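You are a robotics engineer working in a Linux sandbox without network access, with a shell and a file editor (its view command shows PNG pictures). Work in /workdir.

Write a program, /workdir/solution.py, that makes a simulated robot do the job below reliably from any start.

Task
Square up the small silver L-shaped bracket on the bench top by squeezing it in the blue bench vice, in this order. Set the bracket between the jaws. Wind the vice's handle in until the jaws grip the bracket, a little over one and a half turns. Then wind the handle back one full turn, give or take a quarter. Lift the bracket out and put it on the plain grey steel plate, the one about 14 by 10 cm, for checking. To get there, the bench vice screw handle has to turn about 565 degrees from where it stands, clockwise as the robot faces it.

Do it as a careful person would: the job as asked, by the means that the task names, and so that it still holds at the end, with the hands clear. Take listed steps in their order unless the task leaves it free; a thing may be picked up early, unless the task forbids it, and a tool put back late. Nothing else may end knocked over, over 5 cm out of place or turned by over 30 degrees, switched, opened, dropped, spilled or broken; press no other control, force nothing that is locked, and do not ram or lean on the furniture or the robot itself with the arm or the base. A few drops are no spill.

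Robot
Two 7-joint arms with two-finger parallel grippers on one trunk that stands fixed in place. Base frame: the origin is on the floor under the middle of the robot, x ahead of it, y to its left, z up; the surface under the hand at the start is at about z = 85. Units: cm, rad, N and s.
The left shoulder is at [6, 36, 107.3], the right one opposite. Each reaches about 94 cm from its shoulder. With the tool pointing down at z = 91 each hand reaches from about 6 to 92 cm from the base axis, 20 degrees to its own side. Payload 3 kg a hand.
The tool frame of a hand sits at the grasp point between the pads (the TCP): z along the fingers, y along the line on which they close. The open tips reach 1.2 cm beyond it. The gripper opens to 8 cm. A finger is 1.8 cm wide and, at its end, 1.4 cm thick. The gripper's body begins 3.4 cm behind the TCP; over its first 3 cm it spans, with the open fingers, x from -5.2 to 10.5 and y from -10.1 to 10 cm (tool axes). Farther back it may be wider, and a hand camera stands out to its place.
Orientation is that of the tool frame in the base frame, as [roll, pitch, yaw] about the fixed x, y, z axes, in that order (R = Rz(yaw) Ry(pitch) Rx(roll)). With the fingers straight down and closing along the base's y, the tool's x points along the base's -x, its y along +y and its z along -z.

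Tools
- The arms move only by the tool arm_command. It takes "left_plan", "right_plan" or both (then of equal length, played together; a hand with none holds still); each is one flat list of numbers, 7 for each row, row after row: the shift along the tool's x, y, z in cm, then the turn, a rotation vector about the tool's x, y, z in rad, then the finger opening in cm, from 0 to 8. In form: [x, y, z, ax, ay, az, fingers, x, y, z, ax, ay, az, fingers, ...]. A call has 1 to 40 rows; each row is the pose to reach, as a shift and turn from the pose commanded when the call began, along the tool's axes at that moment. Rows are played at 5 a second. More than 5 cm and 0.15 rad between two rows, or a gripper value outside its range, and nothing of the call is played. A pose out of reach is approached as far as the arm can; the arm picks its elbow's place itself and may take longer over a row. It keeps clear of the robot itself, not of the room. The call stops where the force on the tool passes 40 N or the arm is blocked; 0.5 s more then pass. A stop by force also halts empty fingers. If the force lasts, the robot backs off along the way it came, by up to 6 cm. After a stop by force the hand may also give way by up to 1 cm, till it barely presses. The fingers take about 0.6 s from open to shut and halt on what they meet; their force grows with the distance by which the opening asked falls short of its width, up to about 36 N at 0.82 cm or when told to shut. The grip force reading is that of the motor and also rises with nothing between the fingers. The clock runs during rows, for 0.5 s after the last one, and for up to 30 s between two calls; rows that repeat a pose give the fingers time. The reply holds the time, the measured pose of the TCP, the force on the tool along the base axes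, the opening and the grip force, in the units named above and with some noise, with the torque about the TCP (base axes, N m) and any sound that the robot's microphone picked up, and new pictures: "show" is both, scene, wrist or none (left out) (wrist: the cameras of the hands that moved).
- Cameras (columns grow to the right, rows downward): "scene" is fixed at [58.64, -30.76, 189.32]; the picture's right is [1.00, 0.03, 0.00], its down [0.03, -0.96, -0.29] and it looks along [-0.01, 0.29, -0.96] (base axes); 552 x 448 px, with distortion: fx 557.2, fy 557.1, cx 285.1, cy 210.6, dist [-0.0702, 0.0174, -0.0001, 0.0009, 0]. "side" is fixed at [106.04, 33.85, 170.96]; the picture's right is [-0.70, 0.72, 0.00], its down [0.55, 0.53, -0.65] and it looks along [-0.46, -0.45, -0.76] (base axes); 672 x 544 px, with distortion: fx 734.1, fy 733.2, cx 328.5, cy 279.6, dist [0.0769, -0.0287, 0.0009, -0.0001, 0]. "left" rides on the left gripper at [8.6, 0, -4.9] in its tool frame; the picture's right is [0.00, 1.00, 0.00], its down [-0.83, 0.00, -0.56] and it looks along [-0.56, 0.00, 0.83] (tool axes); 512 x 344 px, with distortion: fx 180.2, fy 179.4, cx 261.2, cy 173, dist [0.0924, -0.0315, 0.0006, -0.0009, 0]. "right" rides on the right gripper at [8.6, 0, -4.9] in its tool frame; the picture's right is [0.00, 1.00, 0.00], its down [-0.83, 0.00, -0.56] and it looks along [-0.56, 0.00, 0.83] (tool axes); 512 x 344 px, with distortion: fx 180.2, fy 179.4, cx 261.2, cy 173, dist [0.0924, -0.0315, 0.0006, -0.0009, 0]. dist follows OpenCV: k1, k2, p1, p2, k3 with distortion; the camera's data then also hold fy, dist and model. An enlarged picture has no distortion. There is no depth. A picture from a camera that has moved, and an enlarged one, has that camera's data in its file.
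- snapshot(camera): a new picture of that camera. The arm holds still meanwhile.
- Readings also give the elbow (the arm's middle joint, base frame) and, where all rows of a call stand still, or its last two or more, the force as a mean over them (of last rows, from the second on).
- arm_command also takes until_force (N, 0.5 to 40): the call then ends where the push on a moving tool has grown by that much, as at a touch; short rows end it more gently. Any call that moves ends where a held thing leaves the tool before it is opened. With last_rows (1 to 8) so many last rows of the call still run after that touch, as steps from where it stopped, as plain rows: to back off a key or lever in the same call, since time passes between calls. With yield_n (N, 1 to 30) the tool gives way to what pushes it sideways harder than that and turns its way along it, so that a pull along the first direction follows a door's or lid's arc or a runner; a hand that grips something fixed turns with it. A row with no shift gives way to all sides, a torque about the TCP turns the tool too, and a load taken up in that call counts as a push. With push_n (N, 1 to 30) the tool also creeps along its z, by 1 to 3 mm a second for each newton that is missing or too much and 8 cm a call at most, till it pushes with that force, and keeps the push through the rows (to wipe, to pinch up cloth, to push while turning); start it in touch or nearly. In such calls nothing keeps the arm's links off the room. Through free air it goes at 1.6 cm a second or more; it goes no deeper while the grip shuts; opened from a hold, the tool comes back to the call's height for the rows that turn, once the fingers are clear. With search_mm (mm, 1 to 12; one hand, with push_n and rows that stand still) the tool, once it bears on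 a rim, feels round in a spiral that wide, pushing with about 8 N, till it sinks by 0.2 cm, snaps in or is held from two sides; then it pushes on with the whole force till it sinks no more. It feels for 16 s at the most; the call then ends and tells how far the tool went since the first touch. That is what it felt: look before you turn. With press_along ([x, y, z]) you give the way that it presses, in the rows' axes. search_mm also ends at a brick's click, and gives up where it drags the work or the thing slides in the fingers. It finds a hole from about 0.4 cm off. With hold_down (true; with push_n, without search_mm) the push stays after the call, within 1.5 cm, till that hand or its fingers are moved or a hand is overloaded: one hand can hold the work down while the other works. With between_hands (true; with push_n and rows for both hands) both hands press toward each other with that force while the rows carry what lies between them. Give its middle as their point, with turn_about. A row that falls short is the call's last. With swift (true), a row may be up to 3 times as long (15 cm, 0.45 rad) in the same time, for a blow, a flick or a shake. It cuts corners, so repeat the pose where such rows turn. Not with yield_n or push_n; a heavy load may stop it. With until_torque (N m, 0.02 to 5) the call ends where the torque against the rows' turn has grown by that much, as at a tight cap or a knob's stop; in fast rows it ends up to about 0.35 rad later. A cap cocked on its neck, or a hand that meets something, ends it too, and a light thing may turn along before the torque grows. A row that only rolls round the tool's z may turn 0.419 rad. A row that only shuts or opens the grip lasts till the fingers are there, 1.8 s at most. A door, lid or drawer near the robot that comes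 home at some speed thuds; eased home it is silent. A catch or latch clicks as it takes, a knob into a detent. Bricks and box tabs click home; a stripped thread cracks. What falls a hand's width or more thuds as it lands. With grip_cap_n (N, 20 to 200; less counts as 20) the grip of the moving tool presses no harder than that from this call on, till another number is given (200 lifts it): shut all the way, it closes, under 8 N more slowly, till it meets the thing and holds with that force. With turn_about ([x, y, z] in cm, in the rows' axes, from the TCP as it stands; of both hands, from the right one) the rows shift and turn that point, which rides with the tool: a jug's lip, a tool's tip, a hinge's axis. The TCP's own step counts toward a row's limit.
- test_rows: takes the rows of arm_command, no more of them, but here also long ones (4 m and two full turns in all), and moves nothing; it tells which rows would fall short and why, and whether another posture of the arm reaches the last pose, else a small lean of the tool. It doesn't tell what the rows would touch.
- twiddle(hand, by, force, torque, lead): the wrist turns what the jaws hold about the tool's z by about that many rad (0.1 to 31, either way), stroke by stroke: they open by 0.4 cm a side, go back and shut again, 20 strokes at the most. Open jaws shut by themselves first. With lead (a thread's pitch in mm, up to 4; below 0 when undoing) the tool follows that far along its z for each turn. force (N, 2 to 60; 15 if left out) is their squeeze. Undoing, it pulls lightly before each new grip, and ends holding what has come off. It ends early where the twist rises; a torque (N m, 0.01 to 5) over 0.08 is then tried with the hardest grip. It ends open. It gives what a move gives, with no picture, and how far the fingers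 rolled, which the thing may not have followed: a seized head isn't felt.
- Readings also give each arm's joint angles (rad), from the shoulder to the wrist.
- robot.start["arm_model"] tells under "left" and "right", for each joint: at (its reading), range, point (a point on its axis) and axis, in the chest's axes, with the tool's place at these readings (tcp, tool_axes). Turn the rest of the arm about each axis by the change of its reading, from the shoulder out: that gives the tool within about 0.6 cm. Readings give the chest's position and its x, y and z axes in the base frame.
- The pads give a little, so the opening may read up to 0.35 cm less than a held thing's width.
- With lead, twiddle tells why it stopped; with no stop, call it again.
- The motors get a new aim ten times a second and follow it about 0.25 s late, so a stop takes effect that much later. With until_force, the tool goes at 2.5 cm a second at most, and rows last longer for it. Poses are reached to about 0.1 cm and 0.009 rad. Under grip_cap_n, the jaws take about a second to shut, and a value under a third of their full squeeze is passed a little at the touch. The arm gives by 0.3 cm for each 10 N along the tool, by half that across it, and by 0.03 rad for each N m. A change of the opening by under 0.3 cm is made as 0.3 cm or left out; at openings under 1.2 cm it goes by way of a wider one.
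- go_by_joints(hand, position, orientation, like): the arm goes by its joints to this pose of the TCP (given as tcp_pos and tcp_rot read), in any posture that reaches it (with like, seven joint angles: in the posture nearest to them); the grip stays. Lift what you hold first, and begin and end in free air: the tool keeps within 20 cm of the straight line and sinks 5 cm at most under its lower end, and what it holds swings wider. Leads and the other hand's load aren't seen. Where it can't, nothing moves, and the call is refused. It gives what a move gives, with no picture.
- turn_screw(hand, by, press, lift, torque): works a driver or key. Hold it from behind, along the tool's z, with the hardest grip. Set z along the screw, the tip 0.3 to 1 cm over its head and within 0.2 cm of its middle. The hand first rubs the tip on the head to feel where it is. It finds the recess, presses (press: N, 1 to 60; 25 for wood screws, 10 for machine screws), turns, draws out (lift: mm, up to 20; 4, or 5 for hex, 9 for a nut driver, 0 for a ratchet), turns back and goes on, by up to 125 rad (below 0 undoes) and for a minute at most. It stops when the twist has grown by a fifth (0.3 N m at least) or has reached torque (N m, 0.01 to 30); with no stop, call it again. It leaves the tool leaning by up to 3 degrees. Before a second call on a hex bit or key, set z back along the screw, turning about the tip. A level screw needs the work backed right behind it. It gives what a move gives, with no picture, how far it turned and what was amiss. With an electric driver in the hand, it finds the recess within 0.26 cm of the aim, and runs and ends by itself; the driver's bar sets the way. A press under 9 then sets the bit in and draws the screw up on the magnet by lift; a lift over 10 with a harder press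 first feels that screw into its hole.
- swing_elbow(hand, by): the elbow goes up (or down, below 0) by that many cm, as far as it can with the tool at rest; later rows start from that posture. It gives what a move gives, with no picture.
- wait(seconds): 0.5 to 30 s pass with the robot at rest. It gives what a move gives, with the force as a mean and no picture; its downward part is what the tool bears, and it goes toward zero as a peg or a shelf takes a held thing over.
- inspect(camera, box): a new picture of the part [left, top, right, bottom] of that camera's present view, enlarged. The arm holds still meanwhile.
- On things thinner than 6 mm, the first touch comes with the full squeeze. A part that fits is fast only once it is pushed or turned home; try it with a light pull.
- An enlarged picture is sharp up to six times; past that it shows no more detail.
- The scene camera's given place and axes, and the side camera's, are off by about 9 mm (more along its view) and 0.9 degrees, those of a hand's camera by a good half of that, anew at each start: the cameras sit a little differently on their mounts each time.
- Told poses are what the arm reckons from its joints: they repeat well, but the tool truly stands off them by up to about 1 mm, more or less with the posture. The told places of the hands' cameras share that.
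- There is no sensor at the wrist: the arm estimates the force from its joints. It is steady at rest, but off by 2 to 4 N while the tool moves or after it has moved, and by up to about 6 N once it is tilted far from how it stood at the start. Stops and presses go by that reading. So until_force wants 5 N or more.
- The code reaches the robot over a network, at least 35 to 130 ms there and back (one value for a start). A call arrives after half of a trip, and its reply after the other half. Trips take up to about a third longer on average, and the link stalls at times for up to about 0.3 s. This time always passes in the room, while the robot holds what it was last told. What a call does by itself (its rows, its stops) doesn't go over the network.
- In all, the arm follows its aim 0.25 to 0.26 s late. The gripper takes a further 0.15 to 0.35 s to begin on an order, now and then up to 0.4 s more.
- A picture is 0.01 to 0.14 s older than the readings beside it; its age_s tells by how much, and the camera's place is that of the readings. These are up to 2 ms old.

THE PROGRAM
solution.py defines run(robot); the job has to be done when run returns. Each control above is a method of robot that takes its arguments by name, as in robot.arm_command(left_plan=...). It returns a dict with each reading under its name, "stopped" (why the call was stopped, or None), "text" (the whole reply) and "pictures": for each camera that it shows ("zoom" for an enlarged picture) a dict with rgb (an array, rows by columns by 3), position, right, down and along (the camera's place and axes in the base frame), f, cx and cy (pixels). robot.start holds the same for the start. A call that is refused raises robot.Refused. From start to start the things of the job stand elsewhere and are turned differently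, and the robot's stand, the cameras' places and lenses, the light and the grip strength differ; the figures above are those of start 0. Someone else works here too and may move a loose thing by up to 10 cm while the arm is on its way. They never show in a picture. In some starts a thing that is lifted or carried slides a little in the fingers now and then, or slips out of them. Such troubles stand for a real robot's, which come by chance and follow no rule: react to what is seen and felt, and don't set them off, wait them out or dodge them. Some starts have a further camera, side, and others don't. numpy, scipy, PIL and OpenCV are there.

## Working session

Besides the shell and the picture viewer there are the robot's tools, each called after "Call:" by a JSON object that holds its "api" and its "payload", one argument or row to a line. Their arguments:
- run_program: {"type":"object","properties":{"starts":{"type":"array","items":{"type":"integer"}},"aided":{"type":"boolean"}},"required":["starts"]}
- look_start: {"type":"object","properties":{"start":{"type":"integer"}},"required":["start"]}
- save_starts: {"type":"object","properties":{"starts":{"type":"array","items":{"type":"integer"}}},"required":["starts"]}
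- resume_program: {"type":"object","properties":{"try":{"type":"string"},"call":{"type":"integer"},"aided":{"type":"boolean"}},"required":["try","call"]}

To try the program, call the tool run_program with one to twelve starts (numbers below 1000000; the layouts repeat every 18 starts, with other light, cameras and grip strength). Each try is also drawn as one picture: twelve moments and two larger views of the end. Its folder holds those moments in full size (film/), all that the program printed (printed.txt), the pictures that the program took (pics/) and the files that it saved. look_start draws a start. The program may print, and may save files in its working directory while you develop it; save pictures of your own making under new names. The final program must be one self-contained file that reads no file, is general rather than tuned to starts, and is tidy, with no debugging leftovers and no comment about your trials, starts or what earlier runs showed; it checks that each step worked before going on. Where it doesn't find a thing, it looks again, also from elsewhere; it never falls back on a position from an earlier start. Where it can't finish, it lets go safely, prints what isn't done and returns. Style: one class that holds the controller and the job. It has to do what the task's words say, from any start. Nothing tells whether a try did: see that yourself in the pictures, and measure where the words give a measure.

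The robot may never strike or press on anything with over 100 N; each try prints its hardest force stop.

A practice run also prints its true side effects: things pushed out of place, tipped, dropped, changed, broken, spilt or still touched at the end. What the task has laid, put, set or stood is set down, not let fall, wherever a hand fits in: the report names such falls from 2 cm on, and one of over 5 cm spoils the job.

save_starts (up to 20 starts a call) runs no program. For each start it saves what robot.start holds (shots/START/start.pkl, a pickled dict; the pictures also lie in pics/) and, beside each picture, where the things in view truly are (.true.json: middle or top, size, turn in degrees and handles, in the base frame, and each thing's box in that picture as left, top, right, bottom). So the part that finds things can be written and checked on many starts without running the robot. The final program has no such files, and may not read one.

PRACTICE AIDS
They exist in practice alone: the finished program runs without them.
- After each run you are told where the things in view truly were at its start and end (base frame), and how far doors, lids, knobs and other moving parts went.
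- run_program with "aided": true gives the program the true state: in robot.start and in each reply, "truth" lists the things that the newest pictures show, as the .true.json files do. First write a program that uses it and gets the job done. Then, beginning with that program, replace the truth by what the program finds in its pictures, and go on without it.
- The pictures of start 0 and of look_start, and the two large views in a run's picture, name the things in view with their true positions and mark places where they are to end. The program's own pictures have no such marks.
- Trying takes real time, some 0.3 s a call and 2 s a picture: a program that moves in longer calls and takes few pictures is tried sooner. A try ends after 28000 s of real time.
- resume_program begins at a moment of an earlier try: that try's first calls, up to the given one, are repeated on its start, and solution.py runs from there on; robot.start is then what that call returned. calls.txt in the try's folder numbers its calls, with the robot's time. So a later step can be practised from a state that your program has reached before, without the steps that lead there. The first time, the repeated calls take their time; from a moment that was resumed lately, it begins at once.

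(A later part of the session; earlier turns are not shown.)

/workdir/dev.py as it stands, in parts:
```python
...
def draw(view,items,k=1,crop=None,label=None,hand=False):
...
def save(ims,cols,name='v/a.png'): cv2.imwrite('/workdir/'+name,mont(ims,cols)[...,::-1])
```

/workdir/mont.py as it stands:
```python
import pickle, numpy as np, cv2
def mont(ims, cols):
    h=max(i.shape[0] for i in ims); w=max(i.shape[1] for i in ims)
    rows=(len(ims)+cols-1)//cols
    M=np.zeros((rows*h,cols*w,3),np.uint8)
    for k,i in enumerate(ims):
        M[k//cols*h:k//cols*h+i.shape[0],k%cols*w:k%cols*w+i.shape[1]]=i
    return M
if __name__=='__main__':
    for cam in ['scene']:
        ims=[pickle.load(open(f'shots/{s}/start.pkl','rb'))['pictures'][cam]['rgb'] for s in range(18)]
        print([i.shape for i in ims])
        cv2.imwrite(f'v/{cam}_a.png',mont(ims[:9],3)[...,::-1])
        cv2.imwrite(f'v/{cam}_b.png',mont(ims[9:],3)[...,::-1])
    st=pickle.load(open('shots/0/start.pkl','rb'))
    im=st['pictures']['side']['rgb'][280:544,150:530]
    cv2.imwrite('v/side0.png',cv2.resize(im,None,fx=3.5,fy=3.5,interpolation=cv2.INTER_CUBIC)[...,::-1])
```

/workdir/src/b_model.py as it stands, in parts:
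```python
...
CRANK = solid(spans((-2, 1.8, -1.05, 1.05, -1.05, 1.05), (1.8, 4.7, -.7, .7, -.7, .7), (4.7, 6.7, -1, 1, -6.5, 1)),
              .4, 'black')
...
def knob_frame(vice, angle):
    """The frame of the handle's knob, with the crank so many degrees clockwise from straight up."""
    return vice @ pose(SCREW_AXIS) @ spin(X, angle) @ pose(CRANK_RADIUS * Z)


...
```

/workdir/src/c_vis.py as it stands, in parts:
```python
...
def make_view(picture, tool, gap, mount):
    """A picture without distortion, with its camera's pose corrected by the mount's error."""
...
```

```bash
cd /workdir; cat src/a_geo.py src/b_model.py src/e_arm.py; cat dev.py hook.py mk.sh
```

```text
"""Square up an L-shaped bracket in a bench vice and lay it on the steel plate.

Lengths are in cm, angles in degrees, and poses are 4 x 4 matrices in the base frame.
"""
from itertools import chain
from types import SimpleNamespace as Record

import cv2
import numpy as np
from scipy.optimize import least_squares
from scipy.spatial.transform import Rotation

X, Y, Z = np.eye(3)


# ---------------------------------------------------------------- poses and solids

def pose(position=(0, 0, 0), rotation=np.eye(3)):
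    result = np.tile(np.eye(4), np.shape(position)[:-1] + (1, 1))
    result[..., :3, :3], result[..., :3, 3] = rotation, position
    return result


def spin(axis, degrees):
    return pose(rotation=Rotation.from_rotvec(axis * np.radians(degrees)).as_matrix())


def nudge(change):
    """The pose for a shift and a rotation vector, or a stack of poses for rows of them."""
    return pose(change[..., :3], Rotation.from_rotvec(change[..., 3:], degrees=True).as_matrix())


def apply(frame, points):
    """The points in one frame, or in each of a stack of frames."""
    shift = frame[..., :3, 3]
    return np.asarray(points) @ frame[..., :3, :3].swapaxes(-1, -2) + (shift[:, None] if shift.ndim > 1 else shift)


def unit(vectors):
    return vectors / (np.linalg.norm(vectors, axis=-1, keepdims=True) + 1e-9)


def apart(a, b):
    """The distance and the angle between two poses."""
    turn = Rotation.from_matrix(a[:3, :3].T @ b[:3, :3]).magnitude()
    return np.linalg.norm(a[:3, 3] - b[:3, 3]), np.degrees(turn)


def heading(frame):
    return np.degrees(np.arctan2(frame[1, 0], frame[0, 0]))


def spans(*rows):
    """Boxes as their low and high corners, from rows of x0, x1, y0, y1, z0, z1."""
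    return np.array(rows, float).reshape(-1, 3, 2).swapaxes(1, 2)


def ticks(low, high, step):
    count = max(1, round((high - low) / step))
    return low + (np.arange(count) + .5) * (high - low) / count


def lattice(*axes):
    return np.stack(np.meshgrid(*axes, indexing='ij'), -1).reshape(-1, len(axes))


def inside(boxes, points):
    points = points[..., None, :]
    return ((points > boxes[:, 0]) & (points < boxes[:, 1])).all(-1).any(-1)


def screened(boxes, points, eye):
    """Which points a box hides from the eye."""
    way = unit(eye - points)
    way = np.where(abs(way) < 1e-9, 1e-9, way)[:, None, None]
    hits = (boxes - points[:, None, None]) / way
    enter, leave = hits.min(2).max(2), hits.max(2).min(2)
    return (leave > np.maximum(enter, 0) + .03).any(1)


def solid(boxes, step, colour=None, holes=()):
    """A solid made of boxes, with points along its edges and hole rims, and over its faces."""
    edges, faces = [], []
    for box in boxes:
        for k in range(3):
            i, j = (k + 1) % 3, (k + 2) % 3
            axis, u, v = np.eye(3)[[k, i, j]]
            points = lattice(ticks(*box[:, k], step), box[:, i], box[:, j]) @ [axis, u, v]
            filled = sum(inside(boxes, points + .01 * (a * u + b * v)) * 1 for a in (-1, 1) for b in (-1, 1))
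            edges += [[*point, *axis] for point in points[filled % 2 == 1]]
            for level, normal in zip(box[:, k], (-axis, axis)):
                points = lattice([level], ticks(*box[:, i], 1.5 * step), ticks(*box[:, j], 1.5 * step)) @ [axis, u, v]
                faces += [[*point, *normal] for point in points[~inside(boxes, points + .01 * normal)]]
    shuffle = np.random.default_rng(0).permutation
    edges, faces, straight = shuffle(edges), shuffle(faces), len(edges)
    for centre, axis, radius in holes:
        rim = np.array([spin(axis, a)[:3, :3] @ np.roll(axis, 1) for a in range(0, 360, 45)])
        edges = np.r_[edges, np.c_[centre + radius * rim, np.cross(axis, rim)]]
    return Record(boxes=boxes, edges=edges[:, :3], tangents=edges[:, 3:], rim=np.arange(len(edges)) >= straight,
                  faces=faces[:, :3], normals=faces[:, 3:], colour=colour)


# ---------------------------------------------------------------- the things of the job

# The bracket's frame: origin in its middle, x from the upright leg to the tip of the base, y along its length.
BRACKET_BOXES = spans((-1, 2, -3, 3, -2, -1), (-2, -1, -3, 3, -2, 2))
BRACKET_HOLES = [(np.array(centre), axis, .33) for y in (-1.68, 1.68) for face in (-2, -1)
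                 for centre, axis in (((.62, y, face), Z), ((face, y, .62), X))]
BRACKET = solid(BRACKET_BOXES, .3, 'grey', BRACKET_HOLES)
SWAP_LEGS = pose(rotation=[Z, -Y, X])

# The plate's frame: origin in the middle of its underside, x along its long side.
PLATE_TOP = 1.2
PLATE = solid(spans((-7, 7, -5, 5, 0, PLATE_TOP)), .6, 'grey')

# The vice's frame: origin on the bench under the middle of the fixed jaw's face, x the way the jaw closes.
JAW_GAP, JAW_TOP, SEAT_TOP, SCREW_PITCH = 4.7, 11.4, 10.25, .4
SCREW_AXIS = np.array([-29.7, 0, 9.5])
CRANK_RADIUS, KNOB_WIDTH = 5.5, 2.1
GRIP_ANGLE = 565
SWIVEL_BOXES = spans((-14, 1.5, -11.2, 11.2, 0, 2))

# The knob's frame: origin in its thickest part, x along it toward the vice, z outward from the screw.
CRANK = solid(spans((-2, 1.8, -1.05, 1.05, -1.05, 1.05), (1.8, 4.7, -.7, .7, -.7, .7), (4.7, 6.7, -1, 1, -6.5, 1)),
              .4, 'black')


def vice_solid(wound=0.):
    """The vice with its screw wound in by so many degrees."""
    jaw = wound / 360 * SCREW_PITCH - JAW_GAP
    return solid(spans(
        (0, .66, -7.45, 7.45, 8, JAW_TOP), (.66, 5.76, -7.4, 7.4, 7.55, 11.35),
        (jaw - .72, jaw, -7.45, 7.45, 8, JAW_TOP), (jaw - 5.95, jaw - .72, -7.4, 7.4, 7.7, 11.25),
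        (-3.46, -2.64, -7.47, 7.47, 7.7, SEAT_TOP), (-1, -.15, -7.47, 7.47, 7.7, SEAT_TOP),
        (-1.35, -.05, 3.35, 4.5, SEAT_TOP, 11.25), (-21, -18.55, -2.8, 2.8, 7.55, 10.9),
        (-21, 5.05, -7, 7, 3.5, 7.55), (-19.4, 6.8, -9.6, 9.6, 2, 3.5), (-13, 0, -6, 6, 0, 2)), .6, 'blue')


def knob_frame(vice, angle):
    """The frame of the handle's knob, with the crank so many degrees clockwise from straight up."""
    return vice @ pose(SCREW_AXIS) @ spin(X, angle) @ pose(CRANK_RADIUS * Z)


def hand_boxes(gap):
    """The fingers and the part of the hand's body that its own camera sees, in the tool frame."""
    half = gap / 2
    finger = [(-1., 1., half - .05, half + 1.5, -1., 1.25), (-1.1, 1.1, half + .2, half + 2.2, -2.2, -.7),
              (-1.3, 1.3, half + .5, half + 3.3, -4., -1.9)]
    return spans(*finger, *[(a, b, -d, -c, e, f) for a, b, c, d, e, f in finger], (-5.2, 2.5, -16, 16, -12, -3.4))


def levelled(bracket):
    """The bracket's pose with its lower leg as the base, and set level if it is nearly so."""
    bracket = max(bracket, bracket @ SWAP_LEGS, key=lambda frame: frame[2, 2])
    return pose(bracket[:3, 3]) @ spin(Z, heading(bracket)) if bracket[2, 2] > np.cos(np.radians(5)) else bracket


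def grasp_table():
    """The ways to hold the bracket: the tool's poses in its frame, and the widths held."""
    by_ends = [pose(point) @ spin(Y, angle) @ spin(Z, flip) for point in ((-1.5, 0, .85), (-1.3, 0, -1.3))
               for angle in np.arange(0, 360, 7.5) for flip in (0, 180)]
    by_leg = [pose((-1.5, y, .85)) @ spin(X, angle) @ spin(Z, flip) for y in (-1.8, 0, 1.8)
              for angle in range(70, 291, 10) for flip in (90, -90)]
    grasps, widths = np.array(by_ends + by_leg), np.repeat([6., 1.], [len(by_ends), len(by_leg)])
    free = (apply(np.linalg.inv(grasps), BRACKET.edges)[..., 2] > -3.1).all(1)
    return np.r_[grasps[free], SWAP_LEGS @ grasps[free]], np.tile(widths[free], 2)


GRASPS, GRASP_WIDTHS = grasp_table()
HAND_POINTS = np.r_[lattice([-.95, .95], [-5.4, -4, -2.5, -1, 1, 2.5, 4, 5.4], [1.25]),
                    lattice([-1.2, 1.2], [-6.5, 6.5], [-1.5]),
                    lattice(np.linspace(-5.2, 10.5, 7), np.linspace(-10, 10, 11), [-3.1]),
                    lattice([-5.5, 11], np.linspace(-10, 10, 5), [-8, -13])]
UPRIGHT = [spin(Z, yaw) for yaw in range(0, 360, 10)]
TUMBLED = [turn @ tip for turn in UPRIGHT for tip in (spin(X, 90), *(spin(Y, a) for a in (-20, 20, 45, 70, 135)))]


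# ---------------------------------------------------------------- the map of heights

MAP_CORNER, MAP_CELL, MAP_SHAPE = np.array([10., -80.]), .25, (480, 640)


def height_at(heights, points):
    rows, columns = (np.clip((points[..., k] - MAP_CORNER[k]) / MAP_CELL + .5, 0, MAP_SHAPE[k] - 1).astype(int)
                     for k in (0, 1))
    return heights[rows, columns]


def cover(frame, box, rim=0.):
    """The map's cells under a box and within a rim around it, and the height of its top."""
    corners = apply(frame, lattice(*(box + [[-rim], [rim]]).T))
    outline = cv2.convexHull(np.round((corners[:, :2] - MAP_CORNER)[:, ::-1] / MAP_CELL).astype(np.int32))
    return cv2.fillConvexPoly(np.zeros(MAP_SHAPE, np.uint8), outline, 1) > 0, corners[:, 2].max()


# ---------------------------------------------------------------- the arms

SIDES = {'left': 1, 'right': -1}
FINGERS_DOWN = spin(X, 180)
ARM_LENGTH, WRIST_BEHIND, WRIST_ASIDE = 71.9, 20.7, 8.8


def leaning(position, lean, yaw):
    """A tool pose with the camera on the side of the yaw, and the fingers leaning from straight down to that side."""
    return pose(position) @ spin(Z, yaw) @ spin(Y, -lean) @ FINGERS_DOWN


def lean_of(tools):
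    """The rotation vectors that tip straight down onto the tools' z."""
    fingers = tools[..., :3, 2]
    return unit(np.cross(-Z, fingers)) * np.degrees(np.arccos(np.clip(-fingers[..., 2:], -1, 1)))


def yaw_of(tools):
    return np.degrees(np.arctan2(tools[..., 1, 0] + tools[..., 0, 1], tools[..., 0, 0] - tools[..., 1, 1]))


def nearest_turn(angle, to):
    return to + (angle - to + 180) % 360 - 180

import pickle,numpy as np,cv2,glob,sys,types,os
from mont import mont
src=''.join(open(f).read() for f in sorted(glob.glob('/workdir/src/*.py')))
exec(compile(src,'main','exec'))
np.set_printoptions(precision=2,suppress=True,linewidth=160)
def V(p,mount=np.eye(4)): return make_view(p,pose(*p['tool']),p['gap'],mount)
def start_view(st,h): 
    return make_view(st['pictures'][h],pose(st[h+'_tcp_pos'],Rotation.from_euler('xyz',st[h+'_tcp_rot']).as_matrix()),st[h+'_finger_gap'],np.eye(4))
def load6(s):
    d=pickle.load(open(f'/workdir/runs/006_start{s}/saved.pkl','rb')); st=pickle.load(open(f'/workdir/shots/{s}/start.pkl','rb'))
    f=f'/workdir/runs/006_start{s}/cal.pkl'
    if not os.path.exists(f):
        L=[V(d['lc%d'%i]) for i in range(5)]+[start_view(st,'left')]; R=[V(d['rc%d'%i]) for i in range(5)]+[start_view(st,'right')]
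        pickle.dump(calibrate([L,R],85.),open(f,'wb'))
    m,z,n=pickle.load(open(f,'rb'))
    W={}
    for k,p in d.items():
        W[k]=V(p,m[0] if k[:2] in('lc','lv') else m[1]); W[k].truth={t['name']:t for t in p.get('truth',[])}
    for i,h in enumerate(('left','right')):
        W[h]=start_view(st,h); W[h].eye=W[h].told@m[i]
    return W,z,n
def draw(view,items,k=1,crop=None,label=None,hand=False):
    im=cv2.resize(view.rgb,None,fx=k,fy=k,interpolation=cv2.INTER_CUBIC)
    bl=[(f,s.boxes) for s,f in items]
    for (shape,frame),col in zip(items,[(255,0,0),(255,255,0),(255,0,255),(0,255,255)]*3):
        P=apply(frame,shape.edges); ok=in_sight(view,P,bl)
        for u in project(view,P[ok]): cv2.circle(im,tuple((((u+.5)*k-.5)*16).round().astype(int)),12,col,-1,cv2.LINE_AA,4)
    if hand:
        P=apply(view.hand[0],solid(view.hand[1],.15).edges)
        for u in project(view,P): 
            if abs(u).max()<2000: cv2.circle(im,tuple((((u+.5)*k-.5)*16).round().astype(int)),8,(255,128,0),-1,cv2.LINE_AA,4)
    if crop is not None:
        c,w=crop; u=(project(view,np.array(c))*k).astype(int); im=cv2.getRectSubPix(im,(w,w),(float(u[0]),float(u[1])))
    if label: cv2.putText(im,label,(4,14),0,.45,(255,255,0),1)
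    return im
def save(ims,cols,name='v/a.png'): cv2.imwrite('/workdir/'+name,mont(ims,cols)[...,::-1])


# ================= dev hook
import pickle as _pk, time as _tm, traceback as _tb
np.set_printoptions(precision=2, suppress=True, linewidth=200)
_log = open('log.txt', 'w'); _views = []
def L(*a): print(*a, file=_log, flush=True)
def F(f): return 'None' if f is None else '%s %s' % (f[:3, 3], Rotation.from_matrix(f[:3, :3]).as_euler('xyz', degrees=True).round(1))
class Proxy:
    def __init__(s, r): s.r = r; s.start = r.start; s.Refused = r.Refused; s.n = 0; s.job = None; s.carried = 0; s.truth = {}
    def __getattr__(s, name):
        def call(**kw):
            s.n += 1
            if name == 'arm_command': kw = inject(s, kw)
            try: rep = getattr(s.r, name)(**kw)
            except Exception as e: L('  !', name, e); raise
            h = s.job.hand
            if name == 'arm_command':
                snd = [l for l in rep['text'].split('\n') if 'sound' in l or 'heard' in l]
                L('    c%d t%.0f %s n%d%s' % (s.n, rep['time_s'], h[0], len(kw[h + '_plan']) // 7, 'g' if 'until_force' in kw else ''), rep[h + '_tcp_pos'], 'F', rep[h + '_ft_force'], 'gap', rep[h + '_finger_gap'], np.round(rep[h + '_joint angles'], 1), (rep['stopped'] or '')[:110], *snd)
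            elif name == 'test_rows':
                if 'short' in rep['text']: L('    test', rep['text'])
            elif 'truth' in rep and name != 'wait':
                for t in rep['truth']:
                    v = {'rough bracket': (t.get('centre'), t.get('yaw'), t.get('tilt')), 'bench vice screw handle': (t.get('now'), t.get('handles')), 'bright steel plate': (t.get('centre'), t.get('yaw'))}.get(t['name'])
                    if v and v != s.truth.get(t['name']): s.truth[t['name']] = v; L('    TRUE', t['name'], v)
            return rep
        return call
def inject(s, kw): return kw
_polish = polish
def polish(shape, guesses, views, freedom, blockers=(), size=1):
    r = _polish(shape, guesses, views, freedom, blockers, size)
    L('    polish', {id(BRACKET): 'br', id(PLATE): 'pl'}.get(id(shape), 'vice'), len(guesses), [getattr(v, 'no', -1) for v in views], '%.2f' % r[0], F(r[1]))
    for v in views[:2]:
        if hasattr(v, 'no'): _views[v.no].setdefault('fits', []).append(({id(BRACKET): 'br', id(PLATE): 'pl'}.get(id(shape), 'vice'), r[0], r[1]))
    return r
class Dev(BracketJob):
    def view_of(self, hand, picture):
        v = super().view_of(hand, picture); v.no = len(_views)
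        _views.append(dict(hand=hand, pic=picture, tool=self.tool(hand), gap=self.state[hand + '_finger_gap'], call=self.robot.n, vice=getattr(self, 'vice', None), plate=getattr(self, 'plate', None), ang=getattr(self, 'crank', 0) + getattr(self, 'wound', 0), wound=getattr(self, 'wound', 0), truth=dict(self.robot.truth)))
        return v
def _wrap(name):
    f = getattr(BracketJob, name)
    def g(self, *a, **k):
        t = _tm.process_time()
        if name not in ('choose', 'measure_vice', 'measure_crank', 'arrived'): L('>', name, *[x if isinstance(x, (str, int, float)) else '' for x in a])
        try: r = f(self, *a, **k)
        except RuntimeError as e: L('< X', name, e); raise
        x = {'measure_vice': lambda: F(self.vice), 'measure_crank': lambda: (r, self.crank, self.wound), 'wind': lambda: (r, self.wound), 'choose': lambda: (r[0], r[1], F(r[2]), r[3]), 'survey': lambda: (self.bench, [m[:3, 3] for m in self.mounts.values()]), 'check_hold': lambda: F(self.held), 'pick': lambda: F(self.held), 'examine': lambda: (r, F(self.bracket)), 'arrived': lambda: r}.get(name)
        if x: L('<', name, x(), 'cpu%.0f' % (_tm.process_time() - t))
        return r
    setattr(Dev, name, g)
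for _n in 'survey bring find_bracket examine pick put choose check_hold measure_vice measure_crank find_plate wind let_go arrived leave_knob'.split(): _wrap(_n)
def run(robot):
    p = Proxy(robot); job = Dev(p); p.job = job
    try: job.run()
    except Exception: L(_tb.format_exc()); print(_tb.format_exc()[-400:])
    _pk.dump(dict(views=_views, mounts=job.mounts, bench=job.bench, bare=job.bare), open('views.pkl', 'wb'))
#!/bin/bash
# mk.sh dev [extra.py] | final
cd /workdir; cat src/*.py > solution.py
if [ "$1" = dev ]; then cat hook.py >> solution.py; [ -n "$2" ] && cat $2 >> solution.py; fi
python3 -c "import ast;ast.parse(open('solution.py').read())"; wc -l solution.py
```

```bash
cd /workdir; cat src/c_vis.py src/d_search.py; tail -n +150 runs/008_start1/log.txt | cut -c1-260 | tail -70
```

```text
# ---------------------------------------------------------------- pictures

def make_view(picture, tool, gap, mount):
    """A picture without distortion, with its camera's pose corrected by the mount's error."""
    lens = np.array([[picture['f'], 0, picture['cx']], [0, picture.get('fy', picture['f']), picture['cy']], [0, 0, 1]])
    rgb = np.ascontiguousarray(picture['rgb'], np.uint8)
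    rgb, valid = (cv2.undistort(image, lens, np.array(picture.get('dist', [0] * 5), float))
                  for image in (rgb, np.ones(rgb.shape[:2], np.float32)))
    axes = np.stack([picture[name] for name in ('right', 'down', 'along')], 1)
    told = pose(picture['position'], Rotation.from_matrix(axes).as_matrix())
    smooth = cv2.GaussianBlur(rgb.astype(np.float32), (0, 0), .8) + 10
    red, green, blue = smooth.transpose(2, 0, 1)
    colours = dict(green=(green > 1.22 * red) & (green > 1.03 * blue),
                   blue=(blue > 1.3 * red) & (blue > 1.12 * green),
                   grey=(smooth.max(2) < 1.25 * smooth.min(2)) & (green > 45),
                   black=smooth.max(2) < 62)
    return Record(rgb=rgb, log=np.log(smooth), colours=colours, lens=lens, told=told, eye=told @ mount,
                  valid=cv2.erode(valid, np.ones((9, 9)), borderValue=0), hand=(tool, hand_boxes(gap)), maps={})


def project(view, points):
    local = (points - view.eye[:3, 3]) @ view.eye[:3, :3]
    return local[..., :2] / np.maximum(local[..., 2:], .1) * view.lens[[0, 1], [0, 1]] + view.lens[:2, 2]


def onto_level(view, pixels, height):
    """Where the rays through the pixels meet a level plane."""
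    rays = np.c_[pixels, np.ones(len(pixels))] @ np.linalg.inv(view.lens).T @ view.eye[:3, :3].T
    return view.eye[:3, 3] + rays * (height - view.eye[2, 3]) / np.minimum(rays[:, 2:], -1e-3)


def sample(image, pixels):
    count = pixels.size // 2
    table = np.resize(pixels.astype(np.float32), (count // 256 + 1, 256, 2))
    values = cv2.remap(image.astype(np.float32, copy=False), table, None, cv2.INTER_LINEAR)
    return values.reshape(-1, *image.shape[2:])[:count].reshape(pixels.shape[:-1] + image.shape[2:])


def pixel_size(view, points):
    """Pixels per cm at the points."""
    return view.lens[0, 0] / np.maximum((points - view.eye[:3, 3]) @ view.eye[:3, 2], 1)


def in_sight(view, points, blockers=()):
    """Which points lie in the picture, hidden neither by the hand nor by the (frame, boxes) given."""
    seen = sample(view.valid, project(view, points)) > .99
    for frame, boxes in [view.hand, *blockers]:
        back = np.linalg.inv(frame)
        seen &= ~screened(boxes, apply(back, points), apply(back, view.eye[:3, 3]))
    return seen


def edge_normals(view, points, tangents):
    way = unit(project(view, points + .05 * tangents) - project(view, points))
    return np.c_[-way[:, 1], way[:, 0]]


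def match_edges(view, shape, frame, reach, blockers):
    """For each edge point in sight, the picture's edge within reach across it, and how clear that is."""
    points = apply(frame, shape.edges)
    index = np.flatnonzero(in_sight(view, points, [(frame, shape.boxes), *blockers]))
    if not len(index):
        return None
    points = points[index]
    normals = edge_normals(view, points, shape.tangents[index] @ frame[:3, :3].T)
    pixels, scale = project(view, points), pixel_size(view, points)
    steps = np.linspace(-1, 1, 25)
    width = np.maximum(reach * scale, 2.)
    line = pixels[:, None] + normals[:, None] * (width[:, None] * steps)[..., None]
    along = (normals[:, ::-1] * [1, -1] * .1 * scale[:, None])[:, None]
    across = (normals * np.maximum(.05 * scale, .8)[:, None])[:, None]
    rise = sum(sample(view.log, line + k * along + across) - sample(view.log, line + k * along - across)
               for k in (-1, 0, 1)) / 3
    rise = np.linalg.norm(rise, axis=2)
    peak = (rise[:, 1:-1] >= rise[:, :-2]) & (rise[:, 1:-1] >= rise[:, 2:])
    best = 1 + (peak * rise[:, 1:-1] / (rise[:, 1:-1] + .4) * np.exp(-steps[1:-1] ** 2)).argmax(1)
    rows = np.arange(len(index))
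    before, top, after = rise[rows, best - 1], rise[rows, best], rise[rows, best + 1]
    offset = width * (steps[best] + np.clip((after - before) / (4 * top - 2 * after - 2 * before + 1e-6), -.5, .5) / 12)
    return Record(view=view, points=shape.edges[index], normals=normals, scale=scale,
                  target=(pixels * normals).sum(1) + offset, weight=peak.any(1) * top ** 2 / (top ** 2 + .15 ** 2))


def misfit(match, frame):
    pixels = project(match.view, apply(frame, match.points))
    return ((pixels * match.normals).sum(1) - match.target) / match.scale


def fit(shape, frame, views, freedom, reaches=(.6, .4, .25, .15), blockers=()):
    """Draws the solid's edges onto the pictures' edges; freedom is how far each of its six ways may give."""
    change, freedom = np.zeros(6), np.array(freedom)
    for reach in reaches:
        matches = [match_edges(view, shape, frame @ nudge(change * freedom), reach, blockers) for view in views]
        matches = [match for match in matches if match]

        def residuals(trial):
            moved = frame @ nudge(trial * freedom)
            errors = [(misfit(match, moved) * 4 / reach, match.weight) for match in matches]
            return np.concatenate([np.sign(e) * np.sqrt(w * np.log1p(e * e)) * reach for e, w in errors] + [trial])
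        change = least_squares(residuals, change, max_nfev=8, ftol=1e-3).x
    return frame @ nudge(change * freedom)


def bench_texture(view, grid, height, scale):
    """The bench top's mottling as seen from straight above, and where the picture shows bare bench."""
    pixels = project(view, np.dstack([grid, np.full(grid.shape[:2], height)]))
    bare = cv2.erode(view.colours['green'].astype(np.uint8), np.ones((5, 5)), borderValue=0)
    bare = (sample(bare, pixels) > .99).astype(np.float32)
    shade = sample(view.log, pixels).mean(2) * bare
    fine, coarse = (cv2.GaussianBlur(shade, (0, 0), size * scale) / (cv2.GaussianBlur(bare, (0, 0), size * scale) + 1e-3)
                    for size in (.22, 1.))
    return np.clip(fine - coarse, -.06, .06) * bare, bare


def match_patches(first, second, half, reach):
    """Pairs of grid cells at which two bench textures show the same patch."""
    pairs, edge = [], half + reach
    for u, v in lattice(*(np.arange(edge, size - edge - 1, half) for size in first[0].shape)):
        patch = np.s_[u - half:u + half + 1, v - half:v + half + 1]
        if min(first[1][patch].mean(), second[1][patch].mean()) < .85:
            continue
        likeness = cv2.matchTemplate(second[0][u - edge:u + edge + 1, v - edge:v + edge + 1], first[0][patch],
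                                     cv2.TM_CCOEFF_NORMED)
        a, b = np.unravel_index(likeness.argmax(), likeness.shape)
        if likeness[a, b] > .4 and 0 < min(a, b) and max(a, b) < 2 * reach:
            before, after = likeness[[a - 1, a], [b, b - 1]], likeness[[a + 1, a], [b, b + 1]]
            fraction = (after - before) / (4 * likeness[a, b] - 2 * after - 2 * before + 1e-9)
            pairs.append([(u, v), np.array([u + a - reach, v + b - reach]) + fraction])
    return np.array(pairs).reshape(-1, 2, 2)


def calibrate(groups, height, scale=5):
    """Finds each hand camera's mount error and the bench's height, so that all views of the bench agree.

    Returns the mounts, the height and, for each camera, the count of patches that agree.
    """
    corner = np.array([40., -55.])
    cells = [np.arange(size * scale) / scale for size in (70, 110)]
    grid = corner + lattice(*cells).reshape(len(cells[0]), -1, 2)
    views = [(k, view) for k, group in enumerate(groups) for view in group]
    spread = np.array([.6] * 6 * len(groups) + [3.])

    def adopt(trial):
        mounts = [nudge(change) for change in (trial * spread)[:-1].reshape(-1, 6)]
        for k, view in views:
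            view.eye = view.told @ mounts[k]
        return mounts, height + trial[-1] * spread[-1]

    def errors(trial):
        level = adopt(trial)[1]
        return [(onto_level(a, at_a, level) - onto_level(b, at_b, level))[:, :2] for _, a, at_a, b, at_b in links]

    state = np.zeros(len(spread))
    for reach, noise in ((3.5, .3), (1., .1), (.6, .05)):
        level = adopt(state)[1]
        textures = [bench_texture(view, grid, level, scale) for _, view in views]
        links = []
        for i, (k, a) in enumerate(views):
            for j, (m, b) in enumerate(views[:i]):
                pairs = match_patches(textures[i], textures[j], int(3.5 * scale), int(reach * scale))
                spots = np.dstack([corner + pairs / scale, np.full(pairs.shape[:2], level)])
                links.append(({k, m}, a, project(a, spots[:, 0]), b, project(b, spots[:, 1])))
        state = least_squares(lambda trial: np.r_[np.concatenate(errors(trial)).ravel() / noise, trial / 2],
                              state, loss='cauchy').x
    agreed = [(np.linalg.norm(error, axis=1) < .15).sum() for error in errors(state)]
    return (*adopt(state), [sum(n for n, link in zip(agreed, links) if k in link[0]) for k in range(len(groups))])


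def edge_maps(view, scale, slack):
    """How much each pixel looks like an edge, for eight directions (widened by slack) and for any direction."""
    key = round(np.log(scale) * 3), slack
    if key not in view.maps:
        blur = max(.07 * scale, .4)
        image = cv2.GaussianBlur(view.log, (0, 0), blur)
        du, dv = (cv2.Sobel(image, cv2.CV_32F, *order) * (np.hypot(blur, 1.2) / 3.2) for order in ((1, 0), (0, 1)))
        uu, uv, vv = (du * du).sum(2), (du * dv).sum(2), (dv * dv).sum(2)
        disc = cv2.getStructuringElement(cv2.MORPH_ELLIPSE, (2 * round(slack * scale) + 1,) * 2)
        layers = []
        for angle in np.arange(8) * np.pi / 4:
            power = np.maximum((uu - vv) * np.float32(np.cos(angle)) + 2 * uv * np.float32(np.sin(angle)), 0)
            layers.append(cv2.GaussianBlur(cv2.dilate(power / (power + .15), disc), (0, 0), slack * scale / 2 + .3))
        view.maps[key] = np.stack(layers + [(uu + vv) / (uu + vv + .1)])
    return view.maps[key]


def lookup(layers, layer, pixels):
    columns, rows = (np.clip(pixels[..., k] + .5, 0, layers.shape[2 - k] - 1).astype(int) for k in (0, 1))
    return layers[layer, rows, columns]


def likeness(shape, frames, views, slack, blockers=(), thin=1):
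    """How well the pictures bear out the solid at each of some poses near the first, from 0 to 1.

    Its edges and hole rims are to lie on edges, its faces to be free of edges, and its upper faces to have its colour.
    """
    frame = frames[0]
    chosen = shape.rim | (np.arange(len(shape.rim)) % thin == 0)
    edges, tangents, rim = shape.edges[chosen], shape.tangents[chosen] @ frame[:3, :3].T, shape.rim[chosen]
    faces, upper = shape.faces[::thin], shape.normals[::thin] @ frame[2, :3] > .6
    sums, counts = np.tile([[0.], [.3], [.7], [.5]], len(frames)), np.ones((4, 1))
    for view in views:
        scale = pixel_size(view, frame[:3, 3])
        maps = edge_maps(view, scale, slack)
        seen = in_sight(view, apply(frame, np.r_[edges, faces]), [(frame, shape.boxes), *blockers])
        on_edge, on_face = seen[:len(edges)], seen[len(edges):]
        normals = edge_normals(view, apply(frame, edges[on_edge]), tangents[on_edge])
        direction = np.round(np.arctan2(normals[:, 1], normals[:, 0]) / (np.pi / 8)).astype(int) % 8
        at_edges, at_faces = (project(view, apply(frames, points)) for points in (edges[on_edge], faces[on_face]))
        clear = np.linalg.norm(at_faces[0, :, None] - at_edges[0], axis=2).min(1, initial=99) > .35 * scale + 1
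        edged = lookup(maps, direction, at_edges)
        found = (edged[:, ~rim[on_edge]], edged[:, rim[on_edge]], 1 - lookup(maps, 8, at_faces[:, clear]),
                 lookup(view.colours[shape.colour][None], 0, at_faces[:, upper[on_face]]))
        sums += [values.sum(1) for values in found]
        counts += [[values.shape[1]] for values in found]
    edged, holed, plain, coloured = sums / counts
    return edged * plain * (.3 + .7 * coloured) * (.3 + .7 * holed if rim.any() else 1)


def polish(shape, guesses, views, freedom, blockers=(), size=1):
    """The likeness and the pose of the likeliest pose near any of the guesses.

    freedom is how far each of the pose's six ways may give; size makes the work coarser, for larger things.
    """
    dice, best = np.random.default_rng(0), (0., None)
    for frame in guesses:
        for width, slack in ((1, .3), (.7, .2), (.5, .2), (.35, .1), (.2, .1), (.1, .1)):
            changes = dice.normal(size=(200, 6)) * freedom * width * (np.arange(200) > 0)[:, None]
            scores = likeness(shape, frame @ nudge(changes), views, slack * size, blockers, 2 * size)
            frame = frame @ nudge(changes[scores.argsort()[-4:]].mean(0))
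        frame = fit(shape, frame, views, freedom, np.array([.25, .15, .12]) * size, blockers)
        score = likeness(shape, frame[None], views, .1 * size, blockers)[0]
        if score >= best[0]:
            best = score, frame
    return best


def search(shape, stances, views, centre, radius, heights, blockers=(), size=1, count=8):
    """The likeliest distinct poses of the solid, resting in one of the stances on the heights around the centre."""
    steps = ticks(-radius, radius, .3 * size)
    spots = lattice(steps, steps, [0]) + centre * [1, 1, 0]
    spots[:, 2] = height_at(heights, spots)
    spots = spots[in_sight(views[0], spots + 2 * size * Z)]
    coloured = cv2.dilate(views[0].colours[shape.colour].astype(np.uint8), np.ones((7, 7)))[None]
    low, high = shape.boxes[:, 0].min(0), shape.boxes[:, 1].max(0)
    found = []
    for stance in stances:
        points = apply(stance, shape.faces)
        upper = points[shape.normals @ stance[2, :3] > .6][:8] - points[:, 2].min() * Z
        near = np.ones(len(spots), bool)
        for group in (upper[:2], upper[2:]):
            pixels = project(views[0], spots[near, None] + group)
            near[near] = lookup(coloured, 0, pixels).mean(1) >= .5
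        feet = apply(stance, np.clip(shape.faces[:120], low + .35, high - .35))
        places = spots[near]
        places[:, 2] = (height_at(heights, places[:, None] + feet) - feet[:, 2]).max(1)
        places[:, 2] += feet[:, 2].min() - apply(stance, shape.edges)[:, 2].min()
        tiles = np.floor(places / (5 * size)) @ [1, 1e3, 1e6]
        for tile in np.unique(tiles):
            group = places[tiles == tile]
            frames = pose(group[np.linalg.norm(group - group.mean(0), axis=1).argsort()]) @ stance
            scores = likeness(shape, frames, views, .3 * size, blockers, 3 * size)
            found.append((scores.max(), frames[scores.argmax()]))
    best = []
    for _, frame in sorted(found, key=lambda entry: -entry[0]):
        if len(best) < count and not any(np.less(apart(frame, other), (size, 15)).all() for other in best):
            best.append(frame)
    return best

    c236 t349 l n3 [52.26, 15.32, 102.67] F [0.9, 0.0, -0.5] gap 8.0 [ 0.5 -0.2 -0.1  2.5 -0.3  0.5  0.7] 
> find_bracket
> examine 
    test left hand would fall short: row 26, 27, 28, 29 (row 26: joint 7 at its end (1 is at the shoulder); short by 0.1 cm and 0.663 rad; another posture of the arm reaches the last pose)
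< X examine the arm cannot go that way
< X find_bracket the arm cannot go that way
> let_go
    c238 t350 l n3 [52.26, 15.32, 102.67] F [0.9, -0.1, -0.6] gap 8.0 [ 0.5 -0.2 -0.1  2.5 -0.3  0.5  0.7] 
    c239 t351 l n3 [52.26, 15.32, 102.67] F [0.8, -0.1, -0.5] gap 8.0 [ 0.5 -0.2 -0.1  2.5 -0.3  0.5  0.7] 
> find_bracket
> examine 
    test left hand would fall short: row 26, 27, 28, 29 (row 26: joint 7 at its end (1 is at the shoulder); short by 0.1 cm and 0.663 rad; another posture of the arm reaches the last pose)
< X examine the arm cannot go that way
< X find_bracket the arm cannot go that way
> let_go
    c241 t352 l n3 [52.26, 15.32, 102.67] F [0.8, 0.0, -0.6] gap 8.0 [ 0.5 -0.2 -0.1  2.5 -0.3  0.5  0.7] 
    c242 t354 l n3 [52.26, 15.32, 102.67] F [0.8, -0.1, -0.5] gap 8.0 [ 0.5 -0.2 -0.1  2.5 -0.3  0.5  0.7] 
> find_bracket
> examine 
    test left hand would fall short: row 26, 27, 28, 29 (row 26: joint 7 at its end (1 is at the shoulder); short by 0.1 cm and 0.663 rad; another posture of the arm reaches the last pose)
< X examine the arm cannot go that way
< X find_bracket the arm cannot go that way
> let_go
    c244 t355 l n3 [52.26, 15.32, 102.67] F [0.8, 0.0, -0.5] gap 8.0 [ 0.5 -0.2 -0.1  2.5 -0.3  0.5  0.7] 
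    c245 t356 l n3 [52.26, 15.32, 102.67] F [0.8, 0.0, -0.5] gap 8.0 [ 0.5 -0.2 -0.1  2.5 -0.3  0.5  0.7] 
> find_bracket
> examine 
    test left hand would fall short: row 26, 27, 28, 29 (row 26: joint 7 at its end (1 is at the shoulder); short by 0.1 cm and 0.663 rad; another posture of the arm reaches the last pose)
< X examine the arm cannot go that way
< X find_bracket the arm cannot go that way
> let_go
    c247 t357 l n3 [52.26, 15.32, 102.67] F [0.9, 0.0, -0.5] gap 8.0 [ 0.5 -0.2 -0.1  2.5 -0.3  0.5  0.7] 
    c248 t358 l n3 [52.26, 15.32, 102.67] F [0.9, -0.2, -0.5] gap 8.0 [ 0.5 -0.2 -0.1  2.5 -0.3  0.5  0.7] 
> find_bracket
> examine 
    test left hand would fall short: row 26, 27, 28, 29 (row 26: joint 7 at its end (1 is at the shoulder); short by 0.1 cm and 0.663 rad; another posture of the arm reaches the last pose)
< X examine the arm cannot go that way
< X find_bracket the arm cannot go that way
> let_go
    c250 t360 l n3 [52.26, 15.32, 102.67] F [0.9, -0.1, -0.5] gap 8.0 [ 0.5 -0.2 -0.1  2.5 -0.3  0.5  0.7] 
    c251 t361 l n3 [52.26, 15.32, 102.67] F [0.9, 0.0, -0.6] gap 8.0 [ 0.5 -0.2 -0.1  2.5 -0.3  0.5  0.7] 
> find_bracket
> examine 
    test left hand would fall short: row 26, 27, 28, 29 (row 26: joint 7 at its end (1 is at the shoulder); short by 0.1 cm and 0.663 rad; another posture of the arm reaches the last pose)
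< X examine the arm cannot go that way
< X find_bracket the arm cannot go that way
> let_go
    c253 t362 l n3 [52.26, 15.32, 102.67] F [0.9, 0.0, -0.6] gap 8.0 [ 0.5 -0.2 -0.1  2.5 -0.3  0.5  0.7] 
    c254 t363 l n3 [52.26, 15.32, 102.67] F [0.8, 0.0, -0.5] gap 8.0 [ 0.5 -0.2 -0.1  2.5 -0.3  0.5  0.7] 
> find_bracket
> examine 
    test left hand would fall short: row 26, 27, 28, 29 (row 26: joint 7 at its end (1 is at the shoulder); short by 0.1 cm and 0.663 rad; another posture of the arm reaches the last pose)
< X examine the arm cannot go that way
< X find_bracket the arm cannot go that way
> let_go
    c256 t364 l n3 [52.26, 15.32, 102.67] F [0.8, -0.1, -0.7] gap 8.0 [ 0.5 -0.2 -0.1  2.5 -0.3  0.5  0.7] 
    c257 t366 l n3 [52.26, 15.32, 102.67] F [0.8, 0.0, -0.6] gap 8.0 [ 0.5 -0.2 -0.1  2.5 -0.3  0.5  0.7] 
> find_bracket
> examine 
    test left hand would fall short: row 26, 27, 28, 29 (row 26: joint 7 at its end (1 is at the shoulder); short by 0.1 cm and 0.663 rad; another posture of the arm reaches the last pose)
< X examine the arm cannot go that way
< X find_bracket the arm cannot go that way
> let_go
    c259 t367 l n3 [52.26, 15.32, 102.67] F [0.9, 0.0, -0.6] gap 8.0 [ 0.5 -0.2 -0.1  2.5 -0.3  0.5  0.7] 
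    c260 t368 l n3 [52.26, 15.32, 102.67] F [0.8, 0.1, -0.6] gap 8.0 [ 0.5 -0.2 -0.1  2.5 -0.3  0.5  0.7] 
< X bring the bracket does not get to the vice
> let_go
    c261 t369 l n3 [52.26, 15.32, 102.67] F [0.9, -0.1, -0.6] gap 8.0 [ 0.5 -0.2 -0.1  2.5 -0.3  0.5  0.7] 
    c262 t370 l n3 [52.26, 15.32, 102.67] F [0.8, -0.1, -0.5] gap 8.0 [ 0.5 -0.2 -0.1  2.5 -0.3  0.5  0.7] 
    c264 t373 l n10 [53.99, 36.96, 116.01] F [1.0, 1.1, 0.8] gap 8.0 [ 0.4 -0.3 -0.4  2.1 -0.1  1.3  0.1] 
```

```bash
cd /workdir; cat >> dev.py <<'EOF'
def loadrun(d):
    D=pickle.load(open(f'/workdir/runs/{d}/views.pkl','rb')); out=[]
    for v in D['views']:
        w=make_view(v['pic'],v['tool'],v['gap'],D['mounts'][v['hand']]); w.d=v; out.append(w)
    return out,D
EOF
cat > t12.py <<'EOF'
from dev import *
W,D=loadrun('008_start1')
for i,w in enumerate(W): print(i,w.d['hand'],w.d['call'],w.d['ang'],w.d['truth'].get('bench vice screw handle'))
vice=W[-1].d['vice']
ims=[draw(W[i],[(CRANK,knob_frame(vice,0))],1,label=str(i)) for i in (0,1,2,3,4,5,7,8,9,22)]
save(ims,3)
EOF
python3 t12.py
```

```text
0 left 0 0 None
1 right 0 0 None
2 left 5 0.0 (-0.0, [[52.8, 10.0, 100.0]])
3 left 8 0.0 (-0.0, [[52.8, 10.0, 100.0]])
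4 left 11 0.0 (-0.0, [[52.8, 10.0, 100.0]])
5 left 14 0.0 (-0.0, [[52.8, 10.0, 100.0]])
6 left 17 0.0 (-0.0, [[52.8, 10.0, 100.0]])
7 right 22 0.0 (-0.0, [[52.8, 10.0, 100.0]])
8 right 25 0.0 (-0.0, [[52.8, 10.0, 100.0]])
9 right 28 0.0 (-0.0, [[52.8, 10.0, 100.0]])
10 right 31 0.0 (-0.0, [[52.8, 10.0, 100.0]])
11 right 34 0.0 (-0.0, [[52.8, 10.0, 100.0]])
12 right 35 -80.0 (-0.0, [[52.8, 10.0, 100.0]])
13 right 37 -80.0 (-0.0, [[52.8, 10.0, 100.0]])
14 right 40 -80.0 (-0.0, [[52.8, 10.0, 100.0]])
15 right 42 -80.0 (-0.0, [[52.8, 10.0, 100.0]])
16 right 45 -80.0 (-0.0, [[52.8, 10.0, 100.0]])
17 right 48 -80.0 (-0.0, [[52.8, 10.0, 100.0]])
18 right 50 -80.0 (-0.0, [[52.8, 10.0, 100.0]])
19 right 53 -80.0 (-0.0, [[52.8, 10.0, 100.0]])
20 right 62 -80.0 (-0.0, [[52.8, 10.0, 100.0]])
21 right 64 -80.0 (-0.0, [[52.8, 10.0, 100.0]])
22 left 69 -80.0 (-0.0, [[52.8, 10.0, 100.0]])
23 left 224 -77.6145886856703 (-77.7, [[52.8, 15.4, 95.7]])
```

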